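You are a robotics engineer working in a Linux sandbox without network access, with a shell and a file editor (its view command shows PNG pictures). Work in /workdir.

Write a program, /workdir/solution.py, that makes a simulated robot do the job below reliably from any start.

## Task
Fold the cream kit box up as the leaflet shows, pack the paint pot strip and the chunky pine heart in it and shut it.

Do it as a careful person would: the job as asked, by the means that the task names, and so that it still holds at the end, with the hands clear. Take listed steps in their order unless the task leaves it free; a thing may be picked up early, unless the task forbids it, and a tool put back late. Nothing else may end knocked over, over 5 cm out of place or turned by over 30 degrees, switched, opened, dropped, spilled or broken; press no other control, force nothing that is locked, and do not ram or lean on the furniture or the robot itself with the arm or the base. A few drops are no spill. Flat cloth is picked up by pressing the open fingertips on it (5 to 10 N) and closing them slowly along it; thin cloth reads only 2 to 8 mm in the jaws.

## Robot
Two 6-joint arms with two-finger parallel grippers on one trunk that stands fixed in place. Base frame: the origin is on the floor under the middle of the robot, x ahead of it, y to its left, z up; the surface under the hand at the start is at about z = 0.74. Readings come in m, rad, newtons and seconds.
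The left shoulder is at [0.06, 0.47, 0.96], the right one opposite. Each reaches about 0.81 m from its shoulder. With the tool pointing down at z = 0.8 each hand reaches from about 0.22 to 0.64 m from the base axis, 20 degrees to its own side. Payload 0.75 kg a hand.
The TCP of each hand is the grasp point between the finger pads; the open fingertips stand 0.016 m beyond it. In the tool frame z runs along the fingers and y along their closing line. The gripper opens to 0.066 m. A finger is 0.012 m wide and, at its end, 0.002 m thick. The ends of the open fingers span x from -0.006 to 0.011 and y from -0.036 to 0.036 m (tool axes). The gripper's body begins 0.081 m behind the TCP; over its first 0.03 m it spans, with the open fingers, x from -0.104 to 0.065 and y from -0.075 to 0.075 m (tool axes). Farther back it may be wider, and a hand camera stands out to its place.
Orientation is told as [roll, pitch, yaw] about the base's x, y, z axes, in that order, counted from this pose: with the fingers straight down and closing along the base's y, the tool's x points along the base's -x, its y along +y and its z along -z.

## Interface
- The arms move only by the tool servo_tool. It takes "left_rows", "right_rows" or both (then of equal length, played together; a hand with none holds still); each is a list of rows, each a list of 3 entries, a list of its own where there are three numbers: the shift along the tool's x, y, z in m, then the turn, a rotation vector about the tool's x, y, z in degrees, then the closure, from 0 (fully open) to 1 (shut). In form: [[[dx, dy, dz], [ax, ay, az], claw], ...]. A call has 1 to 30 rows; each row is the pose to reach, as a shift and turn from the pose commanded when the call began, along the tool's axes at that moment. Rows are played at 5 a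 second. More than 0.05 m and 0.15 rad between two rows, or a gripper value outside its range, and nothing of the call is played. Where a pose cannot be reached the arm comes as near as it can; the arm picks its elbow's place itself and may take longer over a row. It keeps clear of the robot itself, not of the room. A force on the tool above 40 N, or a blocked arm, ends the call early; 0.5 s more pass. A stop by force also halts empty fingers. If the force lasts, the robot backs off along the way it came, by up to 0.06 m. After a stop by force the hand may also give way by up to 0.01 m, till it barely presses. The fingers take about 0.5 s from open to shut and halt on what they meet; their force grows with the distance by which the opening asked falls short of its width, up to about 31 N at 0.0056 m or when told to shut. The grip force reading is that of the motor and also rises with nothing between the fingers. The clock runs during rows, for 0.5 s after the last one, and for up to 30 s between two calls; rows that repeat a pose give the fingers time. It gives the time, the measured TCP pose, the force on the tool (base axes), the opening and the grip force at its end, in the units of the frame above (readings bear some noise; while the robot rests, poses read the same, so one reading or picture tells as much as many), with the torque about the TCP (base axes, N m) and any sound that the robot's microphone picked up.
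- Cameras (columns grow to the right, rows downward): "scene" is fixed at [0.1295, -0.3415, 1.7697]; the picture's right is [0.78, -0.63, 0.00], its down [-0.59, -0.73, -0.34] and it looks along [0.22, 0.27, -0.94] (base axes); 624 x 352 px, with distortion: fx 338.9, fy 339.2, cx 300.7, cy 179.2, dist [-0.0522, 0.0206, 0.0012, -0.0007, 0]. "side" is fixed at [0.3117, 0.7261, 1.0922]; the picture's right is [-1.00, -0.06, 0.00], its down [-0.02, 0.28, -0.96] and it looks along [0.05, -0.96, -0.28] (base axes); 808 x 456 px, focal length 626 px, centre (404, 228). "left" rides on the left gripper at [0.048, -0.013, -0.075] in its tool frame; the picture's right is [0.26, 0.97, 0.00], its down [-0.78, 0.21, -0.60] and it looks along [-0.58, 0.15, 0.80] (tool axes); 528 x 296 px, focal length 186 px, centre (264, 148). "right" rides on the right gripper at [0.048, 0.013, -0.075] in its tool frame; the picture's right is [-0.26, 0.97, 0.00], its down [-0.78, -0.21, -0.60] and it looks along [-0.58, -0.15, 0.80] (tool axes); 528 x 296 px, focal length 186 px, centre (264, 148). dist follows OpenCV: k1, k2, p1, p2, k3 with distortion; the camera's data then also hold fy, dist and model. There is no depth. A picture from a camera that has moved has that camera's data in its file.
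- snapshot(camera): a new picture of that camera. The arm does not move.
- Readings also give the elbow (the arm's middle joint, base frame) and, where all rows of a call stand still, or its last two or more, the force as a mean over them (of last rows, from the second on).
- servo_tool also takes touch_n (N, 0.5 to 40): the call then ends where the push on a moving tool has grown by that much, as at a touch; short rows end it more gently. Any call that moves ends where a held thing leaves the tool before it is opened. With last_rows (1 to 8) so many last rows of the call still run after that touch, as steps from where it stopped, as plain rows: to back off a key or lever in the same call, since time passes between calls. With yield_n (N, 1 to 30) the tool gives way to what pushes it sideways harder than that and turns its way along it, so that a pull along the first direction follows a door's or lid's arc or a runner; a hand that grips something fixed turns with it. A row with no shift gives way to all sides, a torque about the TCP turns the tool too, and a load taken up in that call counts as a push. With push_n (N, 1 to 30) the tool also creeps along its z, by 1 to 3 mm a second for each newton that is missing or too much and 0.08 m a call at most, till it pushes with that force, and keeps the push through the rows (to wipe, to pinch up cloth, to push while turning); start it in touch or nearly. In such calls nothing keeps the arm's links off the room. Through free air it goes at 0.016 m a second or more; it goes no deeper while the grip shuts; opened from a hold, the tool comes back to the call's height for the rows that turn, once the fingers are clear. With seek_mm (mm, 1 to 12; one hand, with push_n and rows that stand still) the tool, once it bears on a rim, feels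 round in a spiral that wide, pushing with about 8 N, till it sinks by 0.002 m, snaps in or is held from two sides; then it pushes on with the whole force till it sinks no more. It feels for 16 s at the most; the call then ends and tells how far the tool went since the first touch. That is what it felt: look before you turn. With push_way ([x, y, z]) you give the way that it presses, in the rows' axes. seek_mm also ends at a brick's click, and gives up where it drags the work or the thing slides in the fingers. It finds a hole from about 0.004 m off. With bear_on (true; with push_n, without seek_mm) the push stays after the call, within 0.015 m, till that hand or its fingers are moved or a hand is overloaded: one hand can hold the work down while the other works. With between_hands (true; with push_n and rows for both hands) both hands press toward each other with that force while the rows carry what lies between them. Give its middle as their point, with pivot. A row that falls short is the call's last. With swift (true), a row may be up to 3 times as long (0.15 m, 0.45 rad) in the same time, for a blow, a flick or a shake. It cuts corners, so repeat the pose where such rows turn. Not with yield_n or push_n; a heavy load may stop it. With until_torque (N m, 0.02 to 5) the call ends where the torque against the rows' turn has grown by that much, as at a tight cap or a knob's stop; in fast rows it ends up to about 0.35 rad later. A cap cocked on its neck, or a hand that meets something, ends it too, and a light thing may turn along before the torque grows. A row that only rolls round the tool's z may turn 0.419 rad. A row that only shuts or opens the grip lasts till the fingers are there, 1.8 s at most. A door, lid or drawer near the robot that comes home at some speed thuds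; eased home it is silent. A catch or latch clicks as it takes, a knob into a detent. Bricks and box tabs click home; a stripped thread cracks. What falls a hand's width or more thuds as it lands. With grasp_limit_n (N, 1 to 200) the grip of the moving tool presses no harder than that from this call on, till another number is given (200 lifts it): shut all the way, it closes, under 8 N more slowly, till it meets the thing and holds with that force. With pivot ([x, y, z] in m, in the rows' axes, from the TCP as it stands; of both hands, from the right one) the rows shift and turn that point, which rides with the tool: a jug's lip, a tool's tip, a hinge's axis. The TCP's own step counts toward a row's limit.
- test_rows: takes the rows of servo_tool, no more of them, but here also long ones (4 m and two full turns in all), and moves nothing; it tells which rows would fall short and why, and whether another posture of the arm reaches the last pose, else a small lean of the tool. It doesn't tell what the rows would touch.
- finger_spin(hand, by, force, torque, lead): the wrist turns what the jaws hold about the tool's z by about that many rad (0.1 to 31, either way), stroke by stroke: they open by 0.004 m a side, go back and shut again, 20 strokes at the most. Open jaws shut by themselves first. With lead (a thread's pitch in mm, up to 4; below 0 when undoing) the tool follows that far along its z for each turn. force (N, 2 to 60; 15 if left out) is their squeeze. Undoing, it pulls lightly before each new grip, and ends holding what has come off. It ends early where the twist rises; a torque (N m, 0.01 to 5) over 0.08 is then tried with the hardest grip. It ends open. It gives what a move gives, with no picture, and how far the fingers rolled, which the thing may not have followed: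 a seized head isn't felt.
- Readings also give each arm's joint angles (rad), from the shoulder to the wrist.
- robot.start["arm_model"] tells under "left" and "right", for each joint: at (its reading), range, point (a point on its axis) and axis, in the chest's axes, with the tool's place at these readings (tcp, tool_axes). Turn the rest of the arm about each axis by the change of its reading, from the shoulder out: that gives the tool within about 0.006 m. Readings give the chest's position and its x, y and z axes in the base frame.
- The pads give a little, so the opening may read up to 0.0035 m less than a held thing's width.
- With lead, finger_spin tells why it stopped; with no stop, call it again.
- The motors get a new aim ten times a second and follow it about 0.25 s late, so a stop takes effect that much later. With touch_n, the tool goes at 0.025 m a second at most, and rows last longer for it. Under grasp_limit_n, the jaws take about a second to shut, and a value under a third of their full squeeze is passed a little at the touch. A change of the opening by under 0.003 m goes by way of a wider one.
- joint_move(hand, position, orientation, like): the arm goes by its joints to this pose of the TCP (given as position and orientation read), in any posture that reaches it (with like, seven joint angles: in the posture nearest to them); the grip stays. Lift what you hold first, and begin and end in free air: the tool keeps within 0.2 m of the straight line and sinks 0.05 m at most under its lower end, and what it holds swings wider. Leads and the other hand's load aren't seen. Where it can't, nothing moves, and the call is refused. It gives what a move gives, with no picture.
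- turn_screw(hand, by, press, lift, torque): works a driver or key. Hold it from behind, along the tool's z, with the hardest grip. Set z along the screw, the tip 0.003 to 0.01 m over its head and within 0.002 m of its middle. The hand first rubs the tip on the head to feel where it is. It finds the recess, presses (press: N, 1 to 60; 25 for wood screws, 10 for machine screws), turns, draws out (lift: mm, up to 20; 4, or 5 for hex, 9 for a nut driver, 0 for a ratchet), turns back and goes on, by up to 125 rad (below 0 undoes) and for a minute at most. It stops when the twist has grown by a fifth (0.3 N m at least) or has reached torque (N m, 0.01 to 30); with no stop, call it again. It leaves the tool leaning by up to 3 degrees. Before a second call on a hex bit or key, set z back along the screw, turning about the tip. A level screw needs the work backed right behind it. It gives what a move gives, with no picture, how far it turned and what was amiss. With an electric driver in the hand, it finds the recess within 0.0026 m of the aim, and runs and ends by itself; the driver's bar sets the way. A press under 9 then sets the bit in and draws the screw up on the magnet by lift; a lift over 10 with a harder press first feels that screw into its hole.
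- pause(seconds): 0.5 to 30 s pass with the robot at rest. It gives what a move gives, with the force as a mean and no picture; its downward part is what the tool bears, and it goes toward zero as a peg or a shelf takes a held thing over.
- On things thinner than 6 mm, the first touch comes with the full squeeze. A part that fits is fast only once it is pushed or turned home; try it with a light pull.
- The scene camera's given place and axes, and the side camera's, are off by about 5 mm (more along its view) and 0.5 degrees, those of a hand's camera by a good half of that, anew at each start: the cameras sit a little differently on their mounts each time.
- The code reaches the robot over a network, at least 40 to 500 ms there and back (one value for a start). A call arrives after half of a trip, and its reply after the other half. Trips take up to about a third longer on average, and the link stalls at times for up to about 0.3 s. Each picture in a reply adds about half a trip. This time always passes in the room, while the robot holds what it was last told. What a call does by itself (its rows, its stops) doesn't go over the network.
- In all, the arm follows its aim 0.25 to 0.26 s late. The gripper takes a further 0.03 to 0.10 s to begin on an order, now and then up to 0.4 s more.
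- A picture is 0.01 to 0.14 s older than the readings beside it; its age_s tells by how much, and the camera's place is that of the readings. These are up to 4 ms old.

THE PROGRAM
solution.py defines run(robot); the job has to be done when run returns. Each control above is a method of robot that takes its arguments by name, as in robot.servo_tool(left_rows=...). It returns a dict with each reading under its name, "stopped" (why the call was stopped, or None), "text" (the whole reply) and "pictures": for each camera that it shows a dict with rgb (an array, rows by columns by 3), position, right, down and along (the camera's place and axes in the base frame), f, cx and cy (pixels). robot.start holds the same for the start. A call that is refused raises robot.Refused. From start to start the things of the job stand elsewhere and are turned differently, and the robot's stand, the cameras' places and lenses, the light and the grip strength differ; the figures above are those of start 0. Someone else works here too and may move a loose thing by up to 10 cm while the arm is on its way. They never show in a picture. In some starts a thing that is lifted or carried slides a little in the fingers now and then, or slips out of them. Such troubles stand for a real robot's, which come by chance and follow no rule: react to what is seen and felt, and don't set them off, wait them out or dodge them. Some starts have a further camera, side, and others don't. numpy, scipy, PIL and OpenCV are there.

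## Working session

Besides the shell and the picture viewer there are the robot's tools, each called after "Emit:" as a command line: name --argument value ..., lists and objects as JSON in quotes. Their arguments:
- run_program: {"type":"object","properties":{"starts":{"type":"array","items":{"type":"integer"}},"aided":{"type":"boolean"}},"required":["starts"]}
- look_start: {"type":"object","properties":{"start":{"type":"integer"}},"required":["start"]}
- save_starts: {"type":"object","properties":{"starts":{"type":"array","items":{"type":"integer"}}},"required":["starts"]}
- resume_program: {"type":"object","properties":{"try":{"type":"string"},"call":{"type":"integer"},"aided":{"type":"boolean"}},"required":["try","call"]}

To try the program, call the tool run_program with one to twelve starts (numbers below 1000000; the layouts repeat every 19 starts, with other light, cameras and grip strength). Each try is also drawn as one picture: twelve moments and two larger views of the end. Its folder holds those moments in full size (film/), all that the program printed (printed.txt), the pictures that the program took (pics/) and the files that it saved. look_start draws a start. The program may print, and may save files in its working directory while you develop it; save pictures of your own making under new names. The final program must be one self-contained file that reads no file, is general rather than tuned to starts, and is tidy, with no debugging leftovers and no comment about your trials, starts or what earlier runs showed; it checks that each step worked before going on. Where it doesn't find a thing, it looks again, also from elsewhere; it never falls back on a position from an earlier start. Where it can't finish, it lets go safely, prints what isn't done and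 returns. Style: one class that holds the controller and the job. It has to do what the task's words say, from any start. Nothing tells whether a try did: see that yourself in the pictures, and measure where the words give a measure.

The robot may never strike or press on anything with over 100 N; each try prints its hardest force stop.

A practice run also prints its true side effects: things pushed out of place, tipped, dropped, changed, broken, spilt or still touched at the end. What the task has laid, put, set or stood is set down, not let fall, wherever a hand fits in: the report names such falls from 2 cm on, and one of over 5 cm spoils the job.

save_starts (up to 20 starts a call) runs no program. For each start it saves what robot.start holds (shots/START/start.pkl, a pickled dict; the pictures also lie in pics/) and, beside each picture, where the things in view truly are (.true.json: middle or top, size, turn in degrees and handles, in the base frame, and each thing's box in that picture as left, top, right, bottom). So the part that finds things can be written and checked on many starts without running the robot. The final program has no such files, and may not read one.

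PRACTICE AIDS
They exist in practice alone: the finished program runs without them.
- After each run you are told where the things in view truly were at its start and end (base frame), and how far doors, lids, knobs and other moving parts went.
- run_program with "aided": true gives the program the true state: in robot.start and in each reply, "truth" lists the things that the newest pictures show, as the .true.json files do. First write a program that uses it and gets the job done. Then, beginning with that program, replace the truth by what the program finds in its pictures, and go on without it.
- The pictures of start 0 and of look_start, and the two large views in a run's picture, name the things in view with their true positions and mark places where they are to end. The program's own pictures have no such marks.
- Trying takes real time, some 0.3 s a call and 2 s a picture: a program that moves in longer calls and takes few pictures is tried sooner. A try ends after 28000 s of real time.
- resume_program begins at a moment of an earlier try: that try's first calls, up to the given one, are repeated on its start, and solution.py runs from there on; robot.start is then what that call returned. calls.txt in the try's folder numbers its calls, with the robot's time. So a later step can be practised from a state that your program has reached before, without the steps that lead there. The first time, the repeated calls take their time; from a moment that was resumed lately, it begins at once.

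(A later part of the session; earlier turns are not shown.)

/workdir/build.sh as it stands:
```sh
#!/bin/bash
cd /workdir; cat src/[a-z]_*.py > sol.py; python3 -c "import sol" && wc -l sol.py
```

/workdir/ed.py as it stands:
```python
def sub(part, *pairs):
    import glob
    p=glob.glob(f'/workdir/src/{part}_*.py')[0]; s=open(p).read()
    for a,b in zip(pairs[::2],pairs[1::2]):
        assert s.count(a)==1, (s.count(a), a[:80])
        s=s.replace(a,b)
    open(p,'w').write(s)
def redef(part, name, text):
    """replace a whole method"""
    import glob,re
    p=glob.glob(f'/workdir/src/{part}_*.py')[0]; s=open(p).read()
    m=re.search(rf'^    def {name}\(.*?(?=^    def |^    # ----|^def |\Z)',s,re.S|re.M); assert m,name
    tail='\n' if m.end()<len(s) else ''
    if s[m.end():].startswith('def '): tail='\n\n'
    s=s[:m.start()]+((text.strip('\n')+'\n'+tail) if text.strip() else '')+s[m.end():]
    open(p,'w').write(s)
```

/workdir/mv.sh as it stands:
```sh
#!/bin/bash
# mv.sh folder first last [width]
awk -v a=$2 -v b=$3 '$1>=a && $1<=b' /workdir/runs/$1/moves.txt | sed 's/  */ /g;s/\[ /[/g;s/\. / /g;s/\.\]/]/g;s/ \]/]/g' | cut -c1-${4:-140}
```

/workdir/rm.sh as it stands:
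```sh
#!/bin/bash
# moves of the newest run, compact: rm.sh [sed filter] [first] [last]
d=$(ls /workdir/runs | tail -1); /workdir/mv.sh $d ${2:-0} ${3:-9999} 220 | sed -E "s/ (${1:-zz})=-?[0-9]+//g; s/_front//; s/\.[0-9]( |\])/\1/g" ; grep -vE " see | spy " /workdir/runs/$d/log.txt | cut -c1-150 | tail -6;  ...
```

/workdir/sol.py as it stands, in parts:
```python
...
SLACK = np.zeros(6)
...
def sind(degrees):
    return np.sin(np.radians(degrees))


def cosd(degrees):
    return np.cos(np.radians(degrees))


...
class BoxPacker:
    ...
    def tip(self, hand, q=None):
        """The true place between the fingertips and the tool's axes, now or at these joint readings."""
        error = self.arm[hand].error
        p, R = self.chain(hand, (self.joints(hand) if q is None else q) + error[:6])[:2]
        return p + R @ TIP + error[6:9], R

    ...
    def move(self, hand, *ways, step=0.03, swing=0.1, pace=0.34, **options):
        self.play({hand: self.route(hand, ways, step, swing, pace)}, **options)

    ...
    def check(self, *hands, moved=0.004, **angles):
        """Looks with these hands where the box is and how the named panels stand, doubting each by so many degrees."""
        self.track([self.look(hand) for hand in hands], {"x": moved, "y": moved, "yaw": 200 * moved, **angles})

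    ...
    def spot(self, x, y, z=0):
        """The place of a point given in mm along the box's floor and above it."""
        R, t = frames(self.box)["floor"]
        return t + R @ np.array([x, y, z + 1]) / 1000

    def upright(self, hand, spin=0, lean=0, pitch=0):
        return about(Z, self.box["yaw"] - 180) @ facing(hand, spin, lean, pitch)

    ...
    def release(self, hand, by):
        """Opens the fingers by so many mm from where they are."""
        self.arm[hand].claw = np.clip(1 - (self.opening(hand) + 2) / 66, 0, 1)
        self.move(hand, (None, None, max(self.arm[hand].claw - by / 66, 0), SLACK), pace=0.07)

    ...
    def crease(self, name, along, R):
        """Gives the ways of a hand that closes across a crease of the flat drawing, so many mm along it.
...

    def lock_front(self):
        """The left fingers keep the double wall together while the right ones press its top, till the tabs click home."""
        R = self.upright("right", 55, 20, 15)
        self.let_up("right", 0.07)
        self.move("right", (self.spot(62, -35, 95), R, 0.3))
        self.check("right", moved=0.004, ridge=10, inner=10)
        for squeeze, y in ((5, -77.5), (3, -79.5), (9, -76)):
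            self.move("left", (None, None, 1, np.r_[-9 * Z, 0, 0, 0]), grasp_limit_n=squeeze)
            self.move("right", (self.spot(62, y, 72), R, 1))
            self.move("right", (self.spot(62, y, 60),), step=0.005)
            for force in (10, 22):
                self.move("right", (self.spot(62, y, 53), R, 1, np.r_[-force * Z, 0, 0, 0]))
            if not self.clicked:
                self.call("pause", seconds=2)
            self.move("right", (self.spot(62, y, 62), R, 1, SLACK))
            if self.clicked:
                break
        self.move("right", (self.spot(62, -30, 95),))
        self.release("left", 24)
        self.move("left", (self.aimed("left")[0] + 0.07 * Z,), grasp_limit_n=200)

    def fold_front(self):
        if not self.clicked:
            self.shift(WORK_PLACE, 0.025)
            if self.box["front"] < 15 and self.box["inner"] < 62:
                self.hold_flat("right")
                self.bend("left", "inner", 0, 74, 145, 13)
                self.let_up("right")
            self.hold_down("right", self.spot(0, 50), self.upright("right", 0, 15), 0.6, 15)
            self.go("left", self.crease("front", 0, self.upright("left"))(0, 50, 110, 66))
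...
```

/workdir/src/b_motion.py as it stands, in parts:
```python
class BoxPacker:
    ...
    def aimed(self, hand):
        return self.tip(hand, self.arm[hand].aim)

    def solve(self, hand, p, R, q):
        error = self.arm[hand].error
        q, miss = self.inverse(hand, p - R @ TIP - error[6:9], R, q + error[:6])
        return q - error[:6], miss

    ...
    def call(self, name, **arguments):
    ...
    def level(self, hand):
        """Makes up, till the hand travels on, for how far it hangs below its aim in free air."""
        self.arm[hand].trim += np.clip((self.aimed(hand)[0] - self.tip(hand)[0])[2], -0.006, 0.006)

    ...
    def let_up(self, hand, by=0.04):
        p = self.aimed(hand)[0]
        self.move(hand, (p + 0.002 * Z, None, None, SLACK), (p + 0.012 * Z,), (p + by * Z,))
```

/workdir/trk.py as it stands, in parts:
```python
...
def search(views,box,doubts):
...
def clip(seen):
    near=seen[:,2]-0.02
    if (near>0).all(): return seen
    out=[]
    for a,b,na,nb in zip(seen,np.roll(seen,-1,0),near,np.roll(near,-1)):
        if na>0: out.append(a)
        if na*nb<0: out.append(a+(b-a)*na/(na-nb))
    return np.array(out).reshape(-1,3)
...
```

```bash
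cd /workdir; ./rm.sh 'Lb|Rb' 399 430; echo; ./mv.sh 083_start3 470 540 230 | sed -E "s/ (Lb|Rb)=-?[0-9]+//g; s/\.[0-9]( |\])/\1/g"
```

```text
400 roll:1230 l [-39 -104 34] lag [0 -1 -2] F [4 -1 2] op 65 0 | Rs=76 Ls=82 Rf=82 Lf=85 front=28 ridge=3 inner=72 box=345,-11,179
401 roll:1231 l [-42 -63 70] lag [-2 -4 -4] F [4 -5 2] op 65 0 | Rs=76 Ls=81 Rf=88 Lf=88 front=83 ridge=3 inner=72 box=345,-11,179
402 roll:1234 l [-44 -70 60] lag [-4 -3 -3] F [4 -3 1] op 42 1 | Rs=77 Ls=81 Rf=88 Lf=88 front=83 ridge=3 inner=75 box=345,-11,179
403 roll:1234 l [-44 -66 55] lag [-4 0 4] F [1 -3 5] op 43 0 | Rs=77 Ls=81 Rf=93 Lf=89 front=85 ridge=4 inner=82 box=345,-11,179
404 roll:1234 l [-44 -60 51] lag [-4 5 10] F [2 -1 9] op 44 3 | Rs=79 Ls=81 Rf=103 Lf=99 front=92 ridge=4 inner=85 box=345,-11,179
405 roll:1234 l [-45 -58 51] lag [-5 7 20] F [7 -8 20] op 41 4 | Rs=81 Ls=81 Rf=105 Lf=107 front=93 ridge=8 inner=84 box=345,-12,179
406 roll:1234 l [-45 -58 53] lag [-5 7 29] F [10 -12 27] op 39 9 | Rs=82 Ls=82 Rf=105 Lf=107 front=92 ridge=7 inner=87 box=346,-12,179
407 roll:1235 l [-46 -74 48] lag [0 0 0] F [1 -3 -1] op 9 33 | Rs=87 Ls=89 Rf=90 Lf=90 front=90 ridge=17 inner=133 box=346,-12,179
[407 822] REPLY stopped in row 7 (left hand) the force on the tool passed its limit at 40 N (the readings are from  roll_front:1235
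[407 822] TROUBLE the arm was stopped: stopped in row 7 (left hand): the force on the tool passed its limit  roll_front:1235
[407 822] FAILED the arm was stopped: stopped in row 7 (left hand): the force on the tool passed 
[407 822] clicked False

470 let_go:1088 l [-0 -181 99] lag [-0 -2 -2] F [-3 4 -3] op 66 0 | Rs=75 Rf=78 Lf=84 ridge=1 inner=76 lid=1 box=348,-20,178
472 let_go:1090 l [0 -79 130] lag [0 -0 -1] F [4 -4 0] op 66 0 | Rs=75 Ls=80 Rf=78 Lf=84 inner=76 lid=1 box=348,-20,178
474 let_up:459 r [1 117 43] lag [1 -1 1] F [-0 0 -3] op 26 0 | Rs=75 Ls=80 Rf=78 Lf=84 inner=76 box=348,-20,178
475 hold_down:452 r [1 52 29] lag [1 2 -2] F [-1 -1 2] op 26 0 | Rs=75 Ls=80 Rf=78 Lf=84 ridge=1 inner=76 box=348,-20,178
476 hold_down:454 r [2 52 4] lag [2 2 2] F [3 4 8] op 26 0 | Rs=75 Ls=80 Rf=78 Lf=84 ridge=1 inner=76 box=348,-20,178
477 press:445 r [2 51 4] lag [2 1 2] F [1 2 15] op 26 0 | Rs=75 Ls=80 Rf=78 Lf=84 ridge=1 inner=76 box=348,-19,178
478 press:447 r [2 52 4] lag [2 2 -0] F [1 2 21] op 25 0 | Rs=75 Ls=80 Rf=78 Lf=84 ridge=1 inner=76 box=348,-19,178
479 fold_front:1267 l [0 -133 110] lag [0 -2 -1] F [-5 4 -2] op 66 0 | Rs=75 Ls=80 Rf=78 Lf=84 ridge=1 inner=76 box=348,-19,178
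481 raise_front:1215 l [1 -143 34] lag [1 -2 -2] F [0 1 2] op 40 0 | Rs=75 Ls=80 Rf=78 Lf=84 ridge=1 inner=76 box=348,-19,178
482 raise_front:1216 l [0 -139 35] lag [0 -0 -1] F [1 -2 1] op 1 29 | Rs=75 Ls=80 Rf=78 Lf=84 front=1 ridge=3 inner=86 box=348,-19,178
483 raise_front:1219 l [-0 -97 86] lag [-0 -3 -2] F [4 -8 -1] op 1 29 | Rs=75 Ls=80 Rf=80 Lf=84 front=62 inner=45 box=348,-19,178
484 raise_front:1221 l [0 -117 109] lag [0 -1 -3] F [-3 5 -0] op 66 0 | Rs=75 Ls=80 Rf=81 Lf=84 front=28 ridge=1 inner=71 box=348,-19,178
486 roll_front:1230 l [1 -103 36] lag [1 -0 -2] F [1 -2 2] op 66 0 | Rs=75 Ls=80 Rf=81 Lf=84 front=28 ridge=1 inner=71 box=348,-19,178
487 roll_front:1231 l [-2 -61 70] lag [-2 -4 -3] F [3 -5 1] op 66 0 | Rs=75 Ls=80 Rf=89 Lf=88 front=85 ridge=1 inner=71 box=348,-19,178
488 roll_front:1233 l [-2 -68 59] lag [-2 -2 -2] F [2 -3 1] op 42 0 | Rs=75 Ls=80 Rf=90 Lf=88 front=85 inner=74 box=348,-19,178
489 roll_front:1233 l [-3 -61 54] lag [-3 2 4] F [1 -2 7] op 43 2 | Rs=77 Ls=80 Rf=100 Lf=98 front=92 ridge=1 inner=77 box=348,-19,178
490 roll_front:1233 l [-3 -59 51] lag [-3 3 11] F [6 -8 17] op 43 2 | Rs=79 Ls=80 Rf=105 Lf=107 front=93 ridge=7 inner=77 box=348,-19,178
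491 roll_front:1233 l [-4 -58 52] lag [-4 4 23] F [14 -19 28] op 39 2 | Rs=80 Ls=80 Rf=106 Lf=107 front=93 ridge=10 inner=78 box=349,-20,178
492 roll_front:1233 l [-7 -57 53] lag [0 0 0] F [-2 3 4] op 40 4 | Rs=81 Ls=81 Rf=105 Lf=106 front=93 ridge=3 inner=89 box=349,-20,178
493 release:921 l [-8 -58 53] lag [-0 -0 0] F [-3 3 -3] op 56 0 | Rs=81 Ls=81 Rf=88 Lf=88 front=82 ridge=1 inner=77 box=349,-20,178
494 withdraw:1427 l [-7 -65 140] lag [-0 1 8] F [-1 1 -4] op 56 0 | Rs=81 Ls=81 Rf=85 Lf=84 front=52 ridge=1 inner=77 box=349,-20,178
495 withdraw:1428 l [-7 -65 141] lag [-1 1 8] F [-1 2 -2] op 65 0 | Rs=81 Ls=81 Rf=85 Lf=84 front=52 ridge=1 inner=77 box=349,-20,178
497 release:921 r [-9 39 30] lag [-10 -12 25] F [-0 -0 -3] op 42 0 | Rs=81 Ls=80 Rf=85 Lf=84 front=52 ridge=1 inner=77 box=350,-21,178
498 withdraw:1427 r [-8 54 109] lag [-9 -7 26] F [-0 0 -2] op 42 0 | Rs=81 Ls=80 Rf=85 Lf=84 front=52 ridge=1 inner=77 box=350,-21,178
499 withdraw:1428 r [-9 53 112] lag [-10 -8 29] F [-3 -1 -2] op 65 0 | Rs=81 Ls=80 Rf=85 Lf=84 front=52 ridge=1 inner=77 box=350,-21,178
501 survey:696 l [42 -126 153] lag [0 -1 -1] F [-4 3 -0] op 65 0 | Rs=81 Rf=85 Lf=84 front=52 ridge=1 inner=77 box=350,-21,178
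501 survey:696 r [37 165 154] lag [0 -0 -0] F [-3 -3 -0] op 65 0 | Rs=81 Rf=85 Lf=84 front=52 ridge=1 inner=77 box=350,-21,178
504 survey:696 l [42 -125 152] lag [0 -0 -2] F [3 -4 0] op 65 0 | Rs=81 Rf=85 Lf=84 front=52 ridge=1 inner=77 box=350,-21,178
504 survey:696 r [36 166 154] lag [1 0 -0] F [-3 -3 -1] op 65 0 | Rs=81 Rf=85 Lf=84 front=52 ridge=1 inner=77 box=350,-21,178
507 hold_down:452 r [2 50 29] lag [2 0 -2] F [-1 -1 1] op 26 0 | Rs=81 Ls=80 Rf=85 Lf=84 front=52 ridge=1 inner=77 box=350,-21,178
508 hold_down:454 r [2 51 4] lag [2 1 2] F [4 5 10] op 26 0 | Rs=81 Ls=80 Rf=85 Lf=84 front=52 ridge=1 inner=77 box=350,-21,178
509 press:445 r [2 51 4] lag [2 1 2] F [3 3 15] op 26 0 | Rs=81 Ls=80 Rf=85 Lf=84 front=52 ridge=1 inner=77 box=350,-21,178
510 press:447 r [2 51 4] lag [2 1 -0] F [-1 0 23] op 25 0 | Rs=81 Ls=80 Rf=85 Lf=84 front=52 ridge=1 inner=77 box=350,-21,178
511 fold_front:1267 l [2 -133 107] lag [2 -2 -4] F [2 -3 0] op 65 0 | Rs=81 Ls=80 Rf=85 Lf=84 front=52 ridge=1 inner=77 box=350,-21,178
513 roll_front:1230 l [0 -96 50] lag [0 -0 -1] F [3 -2 2] op 65 0 | Rs=81 Ls=80 Rf=85 Lf=84 front=53 ridge=2 inner=94 box=350,-21,178
514 roll_front:1231 l [-1 -60 71] lag [-1 -3 -2] F [3 -4 2] op 65 0 | Rs=80 Ls=80 Rf=89 Lf=89 front=86 ridge=2 inner=77 box=350,-21,178
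515 roll_front:1233 l [-2 -67 59] lag [-2 -1 -2] F [2 -3 1] op 42 0 | Rs=80 Ls=80 Rf=89 Lf=89 front=86 ridge=1 inner=77 box=350,-21,178
516 roll_front:1233 l [-1 -64 48] lag [-1 -0 -0] F [2 -3 4] op 42 0 | Rs=80 Ls=80 Rf=89 Lf=89 front=87 ridge=3 inner=90 box=350,-21,178
517 roll_front:1233 l [-2 -60 45] lag [-2 2 6] F [4 -6 9] op 42 1 | Rs=81 Ls=81 Rf=95 Lf=96 front=91 ridge=5 inner=91 box=350,-21,178
518 roll_front:1233 l [-4 -60 44] lag [-4 3 15] F [8 -12 20] op 41 3 | Rs=82 Ls=82 Rf=94 Lf=95 front=91 ridge=7 inner=96 box=350,-21,177
519 roll_front:1233 l [-4 -62 30] lag [-4 1 6] F [3 -6 9] op 35 5 | Rs=84 Ls=84 Rf=90 Lf=90 front=90 ridge=15 inner=115 box=350,-21,177
520 roll_front:1234 l [-0 -74 28] lag [-0 5 2] F [2 -3 3] op 16 27 | Rs=86 Ls=87 Rf=90 Lf=90 front=90 ridge=40 inner=120 box=348,-20,179
521 lock_front:1240 l [-44 -68 24] lag [5 1 -1] F [7 -6 1] op 24 2 | Rs=87 Ls=87 Rf=90 Lf=90 front=90 ridge=32 inner=119 box=351,-21,177
522 lock_front:1241 l [-45 -76 23] lag [4 2 -2] F [-5 7 -4] op 6 15 | Rs=88 Ls=88 Rf=90 Lf=90 front=90 ridge=55 inner=124 box=351,-22,177
523 let_up:459 r [0 51 75] lag [-0 0 0] F [0 0 -2] op 26 0 | Rs=88 Ls=88 Rf=90 Lf=90 front=90 ridge=57 inner=122 box=356,-18,177
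524 lock_front:1243 r [52 -76 72] lag [0 1 0] F [2 5 1] op 0 22 | Rs=88 Ls=88 Rf=90 Lf=90 front=90 ridge=57 inner=122 box=356,-18,177
525 lock_front:1244 r [53 -76 61] lag [1 1 -0] F [-0 -2 1] op 0 22 | Rs=88 Ls=88 Rf=90 Lf=90 front=90 ridge=57 inner=122 box=356,-18,177
526 lock_front:1246 l [-49 -74 25] lag [0 -0 -0] F [5 -5 1] op 14 1 | Rs=88 Ls=88 Rf=90 Lf=90 front=90 ridge=47 inner=120 box=356,-21,177
528 lock_front:1247 l [-51 -76 31] lag [-1 1 5] F [-5 5 -2] op 7 8 | Rs=88 Ls=88 Rf=90 Lf=90 front=90 ridge=54 inner=124 box=358,-21,177 tilt=2
529 lock_front:1249 r [51 -76 57] lag [-0 1 2] F [-1 0 14] op 0 22 | Rs=88 Ls=88 Rf=90 Lf=90 front=90 ridge=57 inner=119 back=-1 box=359,-22,177 tilt=1
530 lock_front:1249 r [50 -74 55] lag [-1 2 -0] F [-1 -0 25] op 0 22 | Rs=89 Ls=89 Rf=90 Lf=90 front=90 ridge=85 inner=95 box=359,-22,177
531 lock_front:1252 r [51 -79 67] lag [-1 -2 5] F [0 -1 -3] op 0 23 | Rs=89 Ls=89 Rf=90 Lf=90 front=90 ridge=85 inner=95 box=359,-22,177
532 lock_front:1255 r [59 -31 97] lag [-0 -1 5] F [-2 -5 -1] op 0 22 | Rs=89 Ls=89 Rf=90 Lf=90 front=90 ridge=85 inner=95 box=359,-22,177
533 lock_front:1256 l [-53 -65 36] lag [-3 3 10] F [5 -5 0] op 33 0 | Rs=89 Ls=89 Rf=90 Lf=90 front=90 ridge=84 inner=95 box=360,-23,177
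534 lock_front:1257 l [-53 -73 100] lag [-3 2 8] F [-2 1 -1] op 33 0 | Rs=89 Ls=89 Rf=90 Lf=90 front=90 ridge=84 inner=95 Rw=1 box=360,-23,177
535 survey:696 l [41 -123 162] lag [-1 0 7] F [-4 3 -1] op 65 0 | Rs=89 Rf=90 Lf=90 front=90 ridge=84 inner=95 Rw=1 box=360,-23,177
535 survey:696 r [35 166 157] lag [0 0 3] F [-3 -3 -2] op 66 0 | Rs=89 Rf=90 Lf=90 front=90 ridge=84 inner=95 Rw=1 box=360,-23,177
538 hold_down:452 r [0 32 35] lag [0 -2 3] F [-0 -2 2] op 33 0 | Rs=89 Ls=89 Rf=90 Lf=90 front=90 ridge=84 inner=95 box=360,-23,177
539 hold_down:454 r [0 32 2] lag [0 -2 0] F [-1 -1 1] op 33 0 | Rs=89 Ls=89 Rf=90 Lf=90 front=90 ridge=84 inner=95 box=360,-23,177
540 press:445 r [1 33 0] lag [1 -1 -1] F [0 1 12] op 33 1 | Rs=89 Ls=89 Rf=90 Lf=90 front=90 ridge=84 inner=95 box=360,-23,177
```

```bash
cd /workdir; for s in 0 3 10; do echo "# $s"; grep -E " sweep" runs/083_start$s/moves.txt | grep -vE "inner=" | sed 's/  */ /g;s/\[ /[/g;s/\. / /g;s/\.\]/]/g;s/ \]/]/g;s/sweep:[0-9]* r//' | sed -E "s/\.[0-9]( |\])/\1/g; s/ box=.*//" | awk 'NR%2==1' | cut -c1-130; done; grep -n "def sweep" -A32 job.py | cut -c1-170
```

```text
# 0
211  [-60 56 5] lag [-3 1 0] F [-7 -3 17] op 19 1 | Ls=114 Rw=1
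230  [-53 56 7] lag [-2 1 1] F [-6 -4 15] op 23 5 | Ls=138 Lf=-4 Lb=-4 Rw=1
240  [-46 56 8] lag [-6 1 3] F [-7 -4 18] op 22 6 | Ls=143 Lf=-8 Lb=-8 Rw=1
250  [-42 55 10] lag [-7 0 4] F [-8 -5 18] op 22 6 | Ls=144 Lf=-10 Lb=-10 Rw=1
334  [54 57 5] lag [1 2 -0] F [9 8 22] op 23 5 | Rs=137 Ls=80 Rf=-2 Rb=-2 Rw=1
344  [44 55 7] lag [5 0 2] F [9 6 24] op 21 7 | Rs=145 Ls=80 Rf=-12 Rb=-12 Rw=1
354  [41 54 7] lag [4 -0 2] F [10 8 25] op 22 8 | Rs=146 Ls=80 Rf=-13 Rb=-14 Rw=1
# 3
250  [-52 57 7] lag [-2 2 1] F [-6 -4 13] op 23 5 | Rs=1 Ls=138 Lf=-4 Lb=-4 Rw=1
270  [-45 57 9] lag [-7 2 3] F [-6 -3 16] op 21 6 | Rs=1 Ls=143 Lf=-9 Lb=-9
280  [-42 57 10] lag [-8 2 4] F [-7 -4 20] op 22 7 | Rs=1 Ls=144 Lf=-10 Lb=-10
340  [51 55 6] lag [4 0 0] F [7 6 22] op 23 5 | Rs=141 Ls=81 Rf=-10 Rb=-10
350  [43 53 7] lag [6 -1 1] F [9 8 24] op 21 8 | Rs=146 Ls=81 Rf=-13 Rb=-14
# 10
150  [-52 56 8] lag [-3 1 1] F [-5 -2 15] op 23 5 | Rs=1 Ls=139 Lf=-5 Lb=-5
160  [-44 55 10] lag [-7 0 4] F [-7 -4 17] op 20 6 | Ls=144 Lf=-10 Lb=-10
179  [-41 56 11] lag [-8 1 5] F [-9 -5 18] op 21 7 | Ls=146 Lf=-13 Lb=-13
245  [50 54 7] lag [5 -0 0] F [9 6 23] op 22 7 | Rs=144 Ls=82 Rf=-9 Lf=-1 Rb=-9 Lb=-2
255  [43 53 9] lag [7 -2 3] F [10 7 25] op 20 8 | Rs=147 Ls=82 Rf=-15 Lf=-1 Rb=-15 Lb=-2
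242:    def sweep(self, hand, name, along, L, angle, top=24, N=13, pull=3):
243-        a = self.angle(name)
244-        d = min(62 - L * cosd(a), 0.95 * L)
245-        pose = self.straddle(hand, name, along, d, 66, 2, top, N)
246-        u, z, gap = self.felt(hand, name, -1)
247-        z += 2 * sind(top)
248-        angle = min(angle, 87 + top + np.degrees(np.arcsin(min(-u * cosd(top) / L, 1))))
249-        end = (-u * sind(angle) + z * cosd(angle)) / sind(angle - top) - 1
250-        self.move(hand, *[pose(-1, u, z, min(0.65 * L - u * cosd(t), 62), t, N, pull) for t in np.linspace(2, top, 3)],
251-                  pose(-1, u, z, end, top, N, pull), pace=0.08)
252-        self.shot(hand)
253-        self.st(f"swept {angle:.0f} {end:.0f}", hand)
254-        self.let_go(hand, name, pose, top)
255-
256-    def bend(self, hand, name, along, L, rest):
257-        for _ in range(8):
258-            a = self.angle(name)
259-            if a > rest - 4:
260-                return
261-            if a < 40:
262-                self.pinch(hand, name, along, L)
263-            else:
264-                self.sweep(hand, name, along, L, 18 + rest / 0.6)
265-
266-    def hold_floor(self, hand):
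267-        self.hold_down(hand, self.spot(0, -118 * SIDE[hand]), self.upright(hand, 90, 15), claw=0.6, force=10)
268-
269-    def fold_ear(self, hand, name, rest):
270-        """Takes the ear by its top edge and turns it about its crease."""
271-        panel, side = PANELS[name], PANELS[name]["parent"]
272-
273-        def pose(angle, flip, up=0, gap=0):
274-            B, t = frames({**self.box, name: angle})[name]
```

```bash
cd /workdir; for s in 0 3 10; do echo "# $s"; python3 - <<EOF
import re
last=None
for l in open('runs/083_start$s/moves.txt'):
    m=re.search(r'Rs=(\d+)',l); n=re.search(r'Ls=(\d+)',l)
    if m and n and int(m[1])>70 and int(n[1])>70 and int(m[1])<95 and int(n[1])<95:
        cur=(int(m[1]),int(n[1]))
        if last is None or abs(cur[0]-last[0])>1 or abs(cur[1]-last[1])>1:
            print(l.split()[0],l.split()[1].split(':')[0],l.split()[2],cur,end='; '); last=cur
print()
EOF
done
```

```text
# 0
306 pinch r (71, 80); 317 let_go r (77, 80); 335 sweep r (83, 80); 345 sweep r (80, 80); 346 let_go r (78, 80); 355 sweep r (82, 80); 383 fold_ear r (81, 90); 387 fold_ear r (81, 81); 392 fold_ear r (90, 81); 394 fold_ear r (88, 81); 396 fold_ear r (82, 81); 406 fold_ear l (82, 90); 409 fold_ear l (82, 82); 433 let_go l (80, 79); 453 let_go l (80, 77); 463 let_go l (82, 74); 500 roll_front l (81, 76); 501 roll_front l (81, 78); 503 roll_front l (80, 80); 508 release r (80, 75); 527 roll_front l (80, 77); 528 roll_front l (80, 79); 556 roll_front l (82, 82); 557 roll_front l (84, 84); 559 roll_front l (86, 86); 562 let_up r (88, 88); 586 lock_front l (86, 86); 
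# 3
341 sweep r (80, 81); 342 let_go r (74, 81); 351 sweep r (80, 81); 380 fold_ear r (80, 90); 384 fold_ear r (79, 82); 389 fold_ear r (89, 82); 391 fold_ear r (85, 82); 392 fold_ear r (88, 82); 393 fold_ear r (80, 82); 405 fold_ear l (80, 89); 407 fold_ear l (80, 83); 432 let_go l (78, 81); 442 let_go l (78, 79); 462 let_go l (75, 78); 472 let_go l (75, 80); 489 roll_front l (77, 80); 490 roll_front l (79, 80); 492 roll_front l (81, 81); 519 roll_front l (84, 84); 520 roll_front l (86, 87); 522 lock_front l (88, 88); 
# 10
246 sweep r (83, 82); 247 let_go r (74, 82); 256 sweep r (81, 82); 285 fold_ear r (80, 90); 289 fold_ear r (80, 83); 294 fold_ear r (89, 83); 296 fold_ear r (87, 83); 297 fold_ear r (89, 83); 298 fold_ear r (81, 83); 308 fold_ear l (81, 90); 312 fold_ear l (81, 83); 319 fold_ear l (88, 83); 336 let_go l (81, 82); 356 let_go l (81, 80); 376 let_go l (77, 78); 386 let_go l (77, 83); 401 roll_front l (76, 81); 403 roll_front l (78, 81); 405 roll_front l (80, 81); 407 roll_front l (87, 88); 435 lock_front l (84, 84); 458 roll_front l (82, 83); 461 roll_front l (84, 84); 464 roll_front l (88, 88); 490 lock_front l (84, 84); 521 roll_front l (83, 82); 524 roll_front l (84, 84); 525 roll_front l (87, 87); 553 lock_front l (84, 85); 
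```

```bash
cd /workdir; ./mv.sh 083_start10 324 390 230 | sed -E "s/ (Lb|Rb|Rw|ridge)=-?[0-9]+//g; s/\.[0-9]( |\])/\1/g; s/ box=.*//; s/:[0-9]+//; s/ F \[[^]]*\]//" | grep -vE "straddle|hold_down|press" | awk '$2!="let_go" || ++k%3==1'; ls runs/083_start10/pics | head -3;  ls runs/083_start10/film | head -30
```

```text
331 pinch l [-0 -162 0] lag [-0 0 -0] op 54 4 | Rs=81 Rf=86 Lf=83
332 pinch l [-0 -156 19] lag [-0 0 -0] op 53 0 | Rs=81 Rf=86 Lf=103 inner=26
333 let_go l [0 -162 30] lag [0 -1 -2] op 63 0 | Rs=81 Rf=86 Lf=89 inner=7
341 pinch l [0 -161 1] lag [0 0 -0] op 56 6 | Rs=81 Rf=86 Lf=83 inner=7
342 pinch l [-0 -154 18] lag [-0 -0 -0] op 54 3 | Rs=81 Rf=85 Lf=103 inner=36
343 let_go l [0 -162 30] lag [0 -2 -2] op 64 0 | Rs=81 Rf=85 Lf=91 inner=12 lid=1
351 pinch l [0 -158 1] lag [0 0 -0] op 57 6 | Rs=81 Rf=85 Lf=83 inner=12 lid=1
352 pinch l [0 -151 18] lag [0 -0 0] op 53 2 | Rs=81 Rf=85 Lf=106 inner=45 lid=1
353 let_go l [0 -158 30] lag [0 -2 -2] op 63 0 | Rs=81 Rf=85 Lf=94 inner=18 lid=1
361 pinch l [-0 -156 1] lag [-0 0 0] op 58 6 | Rs=81 Rf=85 Lf=83 inner=19 lid=1
362 pinch l [-1 -148 18] lag [-1 0 -0] op 51 3 | Rs=81 Rf=85 Lf=108 inner=57 lid=1
363 let_go l [0 -154 29] lag [0 -1 -2] op 62 0 | Rs=81 Rf=85 Lf=99 inner=25 lid=1
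371 pinch l [0 -154 1] lag [0 0 -0] op 57 4 | Rs=81 Rf=85 Lf=83 inner=26 lid=1
372 pinch l [3 -142 9] lag [3 3 -8] op 18 0 | Rs=78 Rf=82 Lf=100 inner=94 lid=1
373 let_go l [-0 -148 21] lag [-0 -1 -1] op 29 0 | Rs=77 Rf=79 Lf=93 front=4 inner=74 lid=1
381 sweep l [3 -118 6] lag [3 -1 -0] op 18 0 | Ls=83 Rf=79 Lf=83 inner=145 lid=1
382 sweep l [3 -129 6] lag [3 0 -0] op 41 0 | Ls=83 Rf=79 Lf=83 inner=83 lid=1
383 let_go l [0 -136 14] lag [0 -1 -2] op 51 0 | Rs=77 Rf=79 Lf=83 inner=77 lid=1
388 let_up r [1 118 44] lag [0 0 2] op 27 0 | Rs=77 Ls=83 Rf=79 Lf=83 inner=77
000_left.json
000_left.png
000_right.json
00_0s.png
01_36s.png
02_79s.png
03_116s.png
04_170s.png
05_271s.png
06_378s.png
07_588s.png
08_691s.png
09_811s.png
10_1004s.png
11_1077s.png
```

```bash
cd /workdir
python3 - <<'EOF'
from ed import *
redef('e','roll_front','''
    def roll_front(self):
        """One pad scoops the front wall upright; then the other finger rolls the inner wall over and down against it.

        On the way the front wall is let out again, so that the inner wall wipes the ears down instead of resting on them."""
        way = self.crease("front", -40, self.upright("left", 0, 0, -15))
        first = max(self.box["front"] - 15, 12)
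        u, z = 47 * cosd(first), 47 * sind(first)
        self.move("left", way(-1, 50, 110, 66, -45), way(1, u + 45, z + 45, 66, -45), way(1, u, z, 66, -45), step=0.02)
        self.move("left", *[way(1, 48 * cosd(a), 48 * sind(a), 66, -45) for a in np.linspace(first + 8, 88, 8)])
        for out, low, u, z in ((3, 44, 32, 74), (5, 34, 31, 60), (10, 28, 24, 53), (14, 23, 17, 47), (9, 22, 18, 39), (4, 22, 20, 30)):
            way_down = way(1, out, low, np.hypot(u + out, z - low), -np.degrees(np.arctan2(z - low, u + out)))
            self.move("left", way_down, pace=0.1, step=0.008)
        self.move("left", way(1, 1, 22, 0), pace=0.1, step=0.008)
        self.move("left", self.tip("left"))
        self.box.update(front=90, ridge=55, inner=123)
''')
EOF
./build.sh; cat resume.txt
```

```text
1474 sol.py
083_start10 399
```

Emit:
resume_program --try "083_start10" --call 399 --aided true

```text
start 10: the program ran to its end; ended at 853 s after 30 calls; force stops 0; side effects: none; picture: runs/085_start10/film.png
truly, at the start (base frame, m): cream kit box middle [0.382, -0.011, 0.741], turned -172.0 degrees; paint pot strip middle [0.355, 0.302, 0.752], turned -99.0 degrees; cream kit box inside top [0.382, -0.012, 0.742], turned -172.0 degrees; chunky pine heart middle [0.459, 0.251, 0.75], turned 147.0 degrees; cream kit box right side middle [0.28, -0.025, 0.741], turned to -0.0 degrees (shut 90.0, open 0.0); cream kit box back wall middle [0.396, -0.117, 0.741], turned to -0.0 degrees (shut 90.0, open 0.0); cream kit box right back ear middle [0.295, -0.13, 0.741], turned to 0.0 degrees (shut 90.0, open 0.0); cream kit box front wall middle [0.367, 0.095, 0.741], turned to -0.0 degrees (shut 90.0, open 0.0); cream kit box inner wall middle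 [0.359, 0.152, 0.741], turned to -0.0 degrees (shut 90.0, open 0.0); cream kit box right front ear middle [0.266, 0.081, 0.741], turned to -0.0 degrees (shut 90.0, open 0.0); cream kit box left side middle [0.484, 0.003, 0.741], turned to -0.0 degrees (shut 90.0, open 0.0); cream kit box wall top middle [0.363, 0.124, 0.741], turned to -0.0 degrees (shut 90.0, open 0.0); cream kit box left back ear middle [0.498, -0.102, 0.741], turned to 0.0 degrees (shut 90.0, open 0.0); cream kit box left front ear middle [0.469, 0.109, 0.741], turned to -0.0 degrees (shut 90.0, open 0.0); cream kit box lid middle [0.41, -0.218, 0.741], turned to 0.0 degrees (shut 90.0, open 0.0); blue sock middle [0.549, 0.345, 0.744], its own corners (two of the hem, then the upper outer ends) [[0.408, 0.382, 0.745], [0.541, 0.279, 0.745], [0.701, 0.352, 0.746], [0.674, 0.402, 0.747]], the middle of its top edge [0.521, 0.35, 0.741], 100% lying open
truly, at the end (base frame, m): cream kit box middle [0.344, -0.009, 0.741], turned 179.0 degrees; paint pot strip middle [0.355, 0.302, 0.752], turned -99.0 degrees; cream kit box inside top [0.344, -0.01, 0.743], turned 179.0 degrees; chunky pine heart middle [0.273, 0.331, 0.75], turned -91.0 degrees; cream kit box wall top middle [0.346, 0.069, 0.794], turned to 81.0 degrees (shut 90.0, open 0.0); cream kit box right side middle [0.268, -0.007, 0.768], turned to 89.0 degrees (shut 90.0, open 0.0); cream kit box left front ear middle [0.393, 0.068, 0.768], turned to 89.6 degrees (shut 90.0, open 0.0); cream kit box inner wall middle [0.346, 0.066, 0.769], turned to 98.1 degrees (shut 90.0, open 0.0); cream kit box front wall middle [0.346, 0.072, 0.768], turned to 89.5 degrees (shut 90.0, open 0.0); cream kit box right front ear middle [0.298, 0.07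, 0.768], turned to 89.6 degrees (shut 90.0, open 0.0); cream kit box left side middle [0.421, -0.01, 0.768], turned to 89.0 degrees (shut 90.0, open 0.0); cream kit box right back ear middle [0.295, -0.087, 0.768], turned to 85.8 degrees (shut 90.0, open 0.0); cream kit box left back ear middle [0.391, -0.089, 0.768], turned to 86.4 degrees (shut 90.0, open 0.0); cream kit box back wall middle [0.342, -0.116, 0.741], turned to -0.0 degrees (shut 90.0, open 0.0); cream kit box right lid wing middle [0.248, -0.22, 0.741], turned to 0.2 degrees (shut 90.0, open 0.0); cream kit box lid middle [0.34, -0.218, 0.741], turned to 0.0 degrees (shut 90.0, open 0.0)
truly, parts that move: cream kit box right side turns from 90 (shut) to 0 (open) degrees: -0 at the start, -0 to 89 on the way, 89 at the end; cream kit box back wall turns from 90 (shut) to 0 (open) degrees: -0 at the start, -1.9 to 0.3 on the way, -0 at the end; cream kit box right back ear turns from 90 (shut) to 0 (open) degrees: 0 at the start, 0 to 86 on the way, 85.8 at the end; cream kit box front wall turns from 90 (shut) to 0 (open) degrees: -0 at the start, -0 to 90.5 on the way, 89.5 at the end; cream kit box inner wall turns from 90 (shut) to 0 (open) degrees: -0 at the start, -0 to 125.8 on the way, 98.1 at the end; cream kit box right front ear turns from 90 (shut) to 0 (open) degrees: -0 at the start, -0 to 98 on the way, 89.6 at the end; cream kit box left side turns from 90 (shut) to 0 (open) degrees: -0 at the start, -0 to 89 on the way, 89 at the end; cream kit box wall top turns from 90 (shut) to 0 (open) degrees: -0 at the start, -0 to 83.6 on the way, 81 at the end
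```

```bash
cd /workdir; ./rm.sh 'Lb|Rb' 399 450
```

```text
400 roll:1232 l [-40 -104 34] lag [-0 -1 -1] F [4 -2 2] op 65 0 | Rs=76 Ls=82 Rf=82 Lf=85 front=28 ridge=3 inner=72 box=345,-11,179
401 roll:1233 l [-42 -62 70] lag [-2 -4 -4] F [4 -5 2] op 65 0 | Rs=76 Ls=81 Rf=88 Lf=88 front=83 ridge=3 inner=72 box=345,-11,179
402 roll:1236 l [-43 -68 60] lag [-3 -2 -2] F [2 -4 1] op 46 0 | Rs=76 Ls=81 Rf=88 Lf=88 front=83 ridge=3 inner=75 box=345,-11,179
403 roll:1236 l [-44 -66 53] lag [-4 1 3] F [4 -2 4] op 45 3 | Rs=77 Ls=81 Rf=95 Lf=88 front=84 ridge=3 inner=84 box=345,-11,179
404 roll:1236 l [-43 -67 51] lag [-3 6 8] F [-5 5 11] op 44 6 | Rs=78 Ls=81 Rf=94 Lf=88 front=83 ridge=3 inner=87 box=345,-11,179
405 roll:1236 l [-43 -70 50] lag [-3 8 12] F [-3 3 14] op 41 7 | Rs=79 Ls=81 Rf=90 Lf=88 front=81 ridge=2 inner=92 box=345,-11,179
406 roll:1236 l [-43 -68 48] lag [-3 7 14] F [4 -2 15] op 32 12 | Rs=83 Ls=82 Rf=98 Lf=92 front=88 ridge=1 inner=100 box=345,-11,179
407 roll:1236 l [-42 -68 34] lag [-2 4 5] F [3 -3 6] op 25 4 | Rs=85 Ls=85 Rf=90 Lf=90 front=90 ridge=14 inner=122 box=345,-11,179
408 roll:1237 l [-41 -77 30] lag [-1 4 5] F [-1 1 4] op 7 26 | Rs=88 Ls=87 Rf=90 Lf=90 front=90 ridge=51 inner=126 box=345,-11,179
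409 roll:1238 l [-41 -77 30] lag [-0 -0 -0] F [5 -5 -0] op 6 24 | Rs=88 Ls=88 Rf=90 Lf=90 front=90 ridge=55 inner=124 box=345,-11,179
410 let_up:459 r [2 50 73] lag [1 -1 -1] F [0 -0 -2] op 26 0 | Rs=88 Ls=88 Rf=90 Lf=90 front=90 ridge=56 inner=123 box=345,-12,179
411 lock:1245 r [63 -34 98] lag [1 0 1] F [2 3 0] op 46 0 | Rs=88 Ls=88 Rf=90 Lf=90 front=90 ridge=57 inner=123 box=345,-12,179
413 lock:1248 l [-44 -75 30] lag [-0 0 -0] F [1 -0 17] op 6 24 | Rs=88 Ls=88 Rf=90 Lf=90 front=90 ridge=57 inner=122 back=-1 box=345,-12,179 tilt=1
414 lock:1249 r [61 -76 75] lag [-0 1 1] F [1 5 0] op 0 24 | Rs=88 Ls=88 Rf=90 Lf=90 front=90 ridge=57 inner=122 back=-1 box=345,-12,179 tilt=1
415 lock:1250 r [62 -75 61] lag [0 1 -0] F [0 -1 1] op 0 23 | Rs=88 Ls=88 Rf=90 Lf=90 front=90 ridge=57 inner=122 back=-1 box=345,-12,179 tilt=1
416 lock:1252 r [63 -76 57] lag [1 1 2] F [2 6 19] op 0 23 | Rs=88 Ls=88 Rf=90 Lf=90 front=90 ridge=58 inner=121 back=-2 lid=-1 box=345,-12,179 tilt=2
417 lock:1252 r [63 -76 57] lag [1 1 2] F [3 6 31] op 0 23 | Rs=88 Ls=88 Rf=90 Lf=90 front=90 ridge=60 inner=119 back=-2 lid=-1 box=345,-12,179 tilt=1
419 lock:1255 r [62 -75 62] lag [0 1 -1] F [-1 -0 -3] op 0 23 | Rs=88 Ls=88 Rf=90 Lf=90 front=90 ridge=67 inner=113 back=-1 box=345,-12,179 tilt=1
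420 lock:1248 l [-43 -75 29] lag [-0 0 -1] F [-3 2 18] op 6 24 | Rs=88 Ls=88 Rf=90 Lf=90 front=90 ridge=67 inner=113 back=-1 box=345,-12,179 tilt=1
421 lock:1249 r [62 -77 73] lag [0 1 -0] F [0 0 -4] op 0 23 | Rs=88 Ls=88 Rf=90 Lf=90 front=90 ridge=67 inner=113 back=-1 box=345,-12,179 tilt=1
422 lock:1250 r [64 -76 59] lag [2 3 -2] F [2 3 1] op 0 23 | Rs=88 Ls=88 Rf=90 Lf=90 front=90 ridge=67 inner=113 back=-1 box=345,-12,179 tilt=1
423 lock:1252 r [64 -77 57] lag [2 2 2] F [3 6 20] op 0 23 | Rs=88 Ls=88 Rf=90 Lf=90 front=90 ridge=69 inner=111 back=-2 lid=-1 box=345,-12,179 tilt=2
424 lock:1252 r [64 -77 57] lag [2 2 2] F [3 7 30] op 0 23 | Rs=88 Ls=88 Rf=90 Lf=90 front=90 ridge=70 inner=110 back=-2 lid=-1 box=345,-12,179 tilt=1
426 lock:1255 r [62 -79 63] lag [0 0 -0] F [-0 -0 -3] op 0 23 | Rs=89 Ls=89 Rf=90 Lf=90 front=90 ridge=84 inner=97 back=-1 box=344,-12,179 tilt=1
427 lock:1258 r [61 -29 97] lag [-0 0 0] F [-1 -5 -2] op 0 23 | Rs=89 Ls=89 Rf=90 Lf=90 front=90 ridge=84 inner=97 back=-1 box=344,-12,179 tilt=1
428 release:921 l [-43 -76 28] lag [-0 -0 -2] F [-4 2 -3] op 33 0 | Rs=89 Ls=89 Rf=90 Lf=90 front=90 ridge=81 inner=98 box=344,-9,179
429 lock:1260 l [-44 -76 100] lag [-0 -0 -0] F [-3 2 -2] op 33 0 | Rs=89 Ls=89 Rf=90 Lf=90 front=90 ridge=81 inner=98 box=344,-9,179
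[425 847] REPLY heard click, click lock_front:1254
[429 853] clicked True
[412 826] see lock_front 353,-12,179 off [8 0 0] ridge=59/57 inner=118/123 Rs=81/88 Lf=83/90 
```

```bash
cd /workdir; python3 - <<'EOF'
from ed import *
redef('e','roll_front','''
    def roll_front(self):
        """One pad scoops the front wall upright; then the other finger rolls the inner wall over and down against it.

        The inner wall has to wipe the ears down on its way, which takes some force and time."""
        way = self.crease("front", -40, self.upright("left", 0, 0, -15))
        first = max(self.box["front"] - 15, 12)
        u, z = 47 * cosd(first), 47 * sind(first)
        self.move("left", way(-1, 50, 110, 66, -45), way(1, u + 45, z + 45, 66, -45), way(1, u, z, 66, -45), step=0.02)
        self.move("left", *[way(1, 48 * cosd(a), 48 * sind(a), 66, -45) for a in np.linspace(first + 8, 88, 8)])
        for out, low, u, z in ((3, 44, 32, 74), (5, 34, 31, 60), (10, 28, 24, 53), (13, 23, 18, 47), (9, 21, 18, 39), (4, 20, 20, 30)):
            self.move("left", way(1, out, low, np.hypot(u + out, z - low), -np.degrees(np.arctan2(z - low, u + out))), pace=0.1, step=0.008)
            for _ in range(3):
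                if self.lag("left")[2] > 0.015:
                    self.call("pause", seconds=1.5)
            if self.lag("left")[2] > 0.021:
                raise RuntimeError("the inner wall rests on the ears")
        self.move("left", way(1, 1, 20, 0), pace=0.1, step=0.008)
        self.move("left", self.tip("left"))
        self.box.update(front=90, ridge=55, inner=123)
''')
redef('e','lock_front','''
    def lock_front(self):
        """The left fingers keep the double wall together while the right ones press its top, till the tabs click home."""
        def clamp():
            self.release("left", 5)
            self.move("left", (None, None, 1, np.r_[-3 * Z, 0, 0, 0]), grasp_limit_n=5)

        R = self.upright("right", 55, 20, 15)
        clamp()
        self.let_up("right", 0.07)
        self.move("right", (self.spot(62, -35, 95), R, 0.3))
        self.check("right", moved=0.004, ridge=10, inner=10)
        for y in (-78.5, -76, -81):
            self.move("right", (self.spot(62, y, 72), R, 1))
            self.move("right", (self.spot(62, y, 60),), step=0.005)
            for force in (10, 22):
                self.move("right", (self.spot(62, y, 53), R, 1, np.r_[-force * Z, 0, 0, 0]))
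            for _ in range(2):
                if not self.clicked:
                    self.call("pause", seconds=1.5)
                if not self.clicked:
                    clamp()
            self.move("right", (self.spot(62, y, 62), R, 1, SLACK))
            if self.clicked:
                break
        self.move("right", (self.spot(62, -30, 95),))
        self.release("left", 24)
        self.move("left", (self.aimed("left")[0] + 0.07 * Z,), grasp_limit_n=200)
''')
sub('b','''    def solve(self, hand''','''    def lag(self, hand):
        return self.tip(hand)[0] - self.aimed(hand)[0]

    def solve(self, hand''','''np.clip((self.aimed(hand)[0] - self.tip(hand)[0])[2], -0.006, 0.006)''','''np.clip(-self.lag(hand)[2], -0.006, 0.006)''') if 'def solve' in open('src/b_motion.py').read() else sub('a','''    def solve(self, hand''','''    def lag(self, hand):
        return self.tip(hand)[0] - self.aimed(hand)[0]

    def solve(self, hand''')
EOF
./build.sh; ./mv.sh 083_start3 541 660 260 | sed -E "s/ (Lb|Rb|Rs|Ls|Rf|Lf|front|ridge|inner)=-?[0-9]+//g; s/\.[0-9]( |\])/\1/g; s/:[0-9]+//" | grep -E "lead_lid|fold_wing|take_flap|nudge|shut|let_up"; grep -E " see " runs/083_start3/log.txt | tail -12 | sed 's/  */ /g' | cut -c1-120
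```

```text
1488 sol.py
544 let_up r [-0 28 41] lag [-1 -3 0] F [1 -0 -3] op 33 0 | box=344,-15,178
573 take_flap r [-1 327 46] lag [-1 -0 0] F [2 0 2] op 52 0 | flap=25 box=343,-9,178
574 take_flap r [1 307 26] lag [1 -2 0] F [-1 1 0] op 52 0 | flap=25 box=343,-9,178
575 take_flap r [2 307 26] lag [2 -3 0] F [-1 -1 0] op 1 29 | back=2 lid=2 flap=30 box=343,-9,178
576 lead_lid r [-1 221 161] lag [-1 1 0] F [4 3 -0] op 1 29 | back=6 lid=51 flap=12 box=343,-9,178
577 lead_lid r [-0 94 182] lag [-0 1 3] F [3 3 -1] op 1 28 | back=6 lid=98 flap=-14 box=343,-9,178
578 lead_lid r [-1 79 217] lag [-1 1 1] F [3 5 -3] op 1 28 | back=50 lid=53 flap=-12 box=343,-9,178
579 lead_lid r [-0 4 215] lag [-0 1 1] F [6 9 -6] op 1 29 | back=89 lid=29 flap=-22 box=343,-9,178
580 lead_lid r [-0 156 212] lag [-0 0 1] F [-3 -4 -0] op 1 29 | back=42 lid=35 flap=3 box=343,-9,178
581 lead_lid r [-0 164 264] lag [-0 0 3] F [-0 -0 -2] op 66 0 | back=36 lid=37 flap=2 box=343,-9,178
583 fold_wing r [-122 169 190] lag [-0 0 2] F [0 0 2] op 50 0 | back=35 flap=2 box=343,-9,178
585 fold_wing r [-107 158 149] lag [-0 0 2] F [-6 -3 -0] op 50 0 | back=35 flap=2 box=343,-9,178
586 fold_wing r [-106 158 148] lag [0 -0 1] F [-3 -2 0] op 1 29 | back=36 Lw=1 flap=2 box=343,-9,178
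587 fold_wing r [-38 145 151] lag [-0 1 1] F [-2 -4 -0] op 2 28 | lid=42 Lw=157 flap=-20 box=343,-9,178
588 fold_wing r [-71 118 159] lag [0 -1 3] F [3 4 -1] op 1 29 | lid=41 Lw=90 flap=-4 box=343,-9,178
589 fold_wing r [-75 113 213] lag [-0 0 -1] F [0 0 -2] op 40 0 | back=35 Lw=82 flap=-4 box=343,-9,178
591 fold_wing r [123 162 190] lag [0 0 -0] F [0 -1 1] op 49 0 | back=35 flap=-4 box=343,-9,178
593 fold_wing r [108 153 149] lag [1 0 0] F [1 -1 2] op 49 0 | back=35 flap=-4 box=343,-9,178
594 fold_wing r [107 153 147] lag [0 1 -2] F [0 -2 0] op 1 28 | back=34 flap=-4 box=343,-9,178
596 fold_wing r [38 145 151] lag [0 0 1] F [-5 -4 -0] op 2 28 | lid=33 Rw=156 flap=-17 box=343,-9,178
597 fold_wing r [71 118 158] lag [-0 -0 2] F [-3 -6 -2] op 1 28 | lid=36 Rw=90 flap=-4 box=343,-9,178
598 fold_wing r [74 113 219] lag [0 -0 3] F [-0 -1 -2] op 39 0 | back=36 Rw=84 flap=-4 box=343,-9,178
600 take_flap r [0 193 243] lag [0 1 -0] F [0 -1 2] op 50 0 | back=36 lid=36 flap=-4 box=343,-9,178
602 take_flap r [-0 181 207] lag [-0 1 0] F [0 -0 2] op 50 0 | back=36 lid=36 flap=-4 box=343,-9,178
603 take_flap r [-0 180 206] lag [-0 1 -0] F [-1 -0 2] op 1 28 | back=36 lid=36 flap=-5 box=343,-9,178
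604 lead_lid r [0 257 128] lag [0 -2 1] F [-2 -1 2] op 1 28 | lid=32 Lw=82 flap=46 box=343,-9,178
605 lead_lid r [1 255 60] lag [1 -2 1] F [5 4 2] op 1 28 | lid=15 Rw=84 Lw=82 flap=125 box=343,-9,178
606 lead_lid r [-0 188 183] lag [-0 -0 2] F [-0 -2 0] op 1 29 | lid=42 Lw=82 flap=48 box=343,-9,178
607 lead_lid r [-0 170 230] lag [-0 -0 2] F [2 5 -1] op 65 0 | back=14 lid=39 flap=51 box=343,-9,178
609 let_up l [-2 -13 98] lag [-2 1 3] F [-0 0 -3] op 59 0 | back=14 lid=39 flap=51 box=343,-9,178
638 shut l [-4 -97 44] lag [-4 2 7] F [2 -2 3] op 0 22 | lid=39 Rw=84 Lw=82 flap=51 box=343,-9,178
638 shut r [2 299 71] lag [2 -1 -0] F [-0 -0 1] op 0 22 | lid=39 Rw=84 Lw=82 flap=51 box=343,-9,178
639 shut l [-1 -79 44] lag [-1 2 7] F [2 -2 2] op 0 22 | lid=39 Rw=84 Lw=82 flap=51 box=343,-12,178
640 nudge r [-0 134 72] lag [-0 -1 0] F [2 2 2] op 0 22 | back=27 lid=60 Rw=84 Lw=82 flap=51 box=343,-12,178
641 nudge r [-2 124 56] lag [-2 -0 2] F [3 2 2] op 0 22 | back=34 lid=64 Rw=84 Lw=82 box=343,-12,178
642 nudge r [-4 105 65] lag [-4 0 2] F [2 5 5] op 29 0 | back=56 lid=60 Rw=83 Lw=82 box=345,-10,178
643 nudge r [-9 97 63] lag [-9 5 3] F [4 10 8] op 50 0 | back=66 lid=53 Rw=82 Lw=81 box=349,-7,179
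644 nudge r [-7 81 61] lag [-7 3 3] F [3 7 5] op 58 0 | back=80 lid=47 Rw=79 Lw=79 box=349,-6,178
645 nudge r [-11 75 58] lag [-11 5 6] F [5 12 9] op 66 0 | back=86 lid=42 Rw=78 Lw=78 box=352,-4,178
[554 1147] see straddle 350,-9,178 off [7 1 0] ridge=90/84 inner=90/95 flap=-0/0 
[562 1165] see let_go:1093 349,-8,178 off [6 1 0] ridge=90/84 inner=90/95 flap=3/4 
[564 1168] see straddle 350,-8,178 off [7 1 0] ridge=90/84 inner=90/95 flap=3/4 
[572 1185] see let_go:1093 349,-8,178 off [6 1 0] ridge=90/84 inner=90/95 flap=27/25 
[582 1209] see raise_lid 350,-7,178 off [7 2 0] ridge=90/84 inner=90/96 back=35/36 lid=39/37 flap=-1/2 
[584 1214] see fold_wing 351,-7,178 off [8 2 0] ridge=90/84 inner=90/96 back=36/35 lid=37/nan Lw=1/0 
[590 1229] see fold_wing 351,-7,178 off [8 2 0] ridge=90/84 inner=90/96 back=38/35 lid=39/nan Lw=85/82 
[592 1237] see fold_wing 349,-5,178 off [6 4 0] ridge=90/84 inner=90/96 back=36/35 lid=41/nan Rw=0/1 
[599 1256] see fold_wing 349,-7,179 off [6 2 1] ridge=90/84 inner=90/96 back=37/36 lid=36/nan Rw=86/84 
[601 1262] see take_flap 349,-7,178 off [6 2 0] ridge=90/84 inner=90/96 back=37/36 lid=35/36 flap=-5/-4 
[608 1279] see fold_flap 350,-7,178 off [7 2 0] ridge=90/84 inner=90/96 back=15/14 lid=40/39 flap=50/51 
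[637 1346] see survey 349,-6,179 off [6 3 1] ridge=90/84 inner=90/96 back=15/nan lid=39/39 flap=51/51 
```

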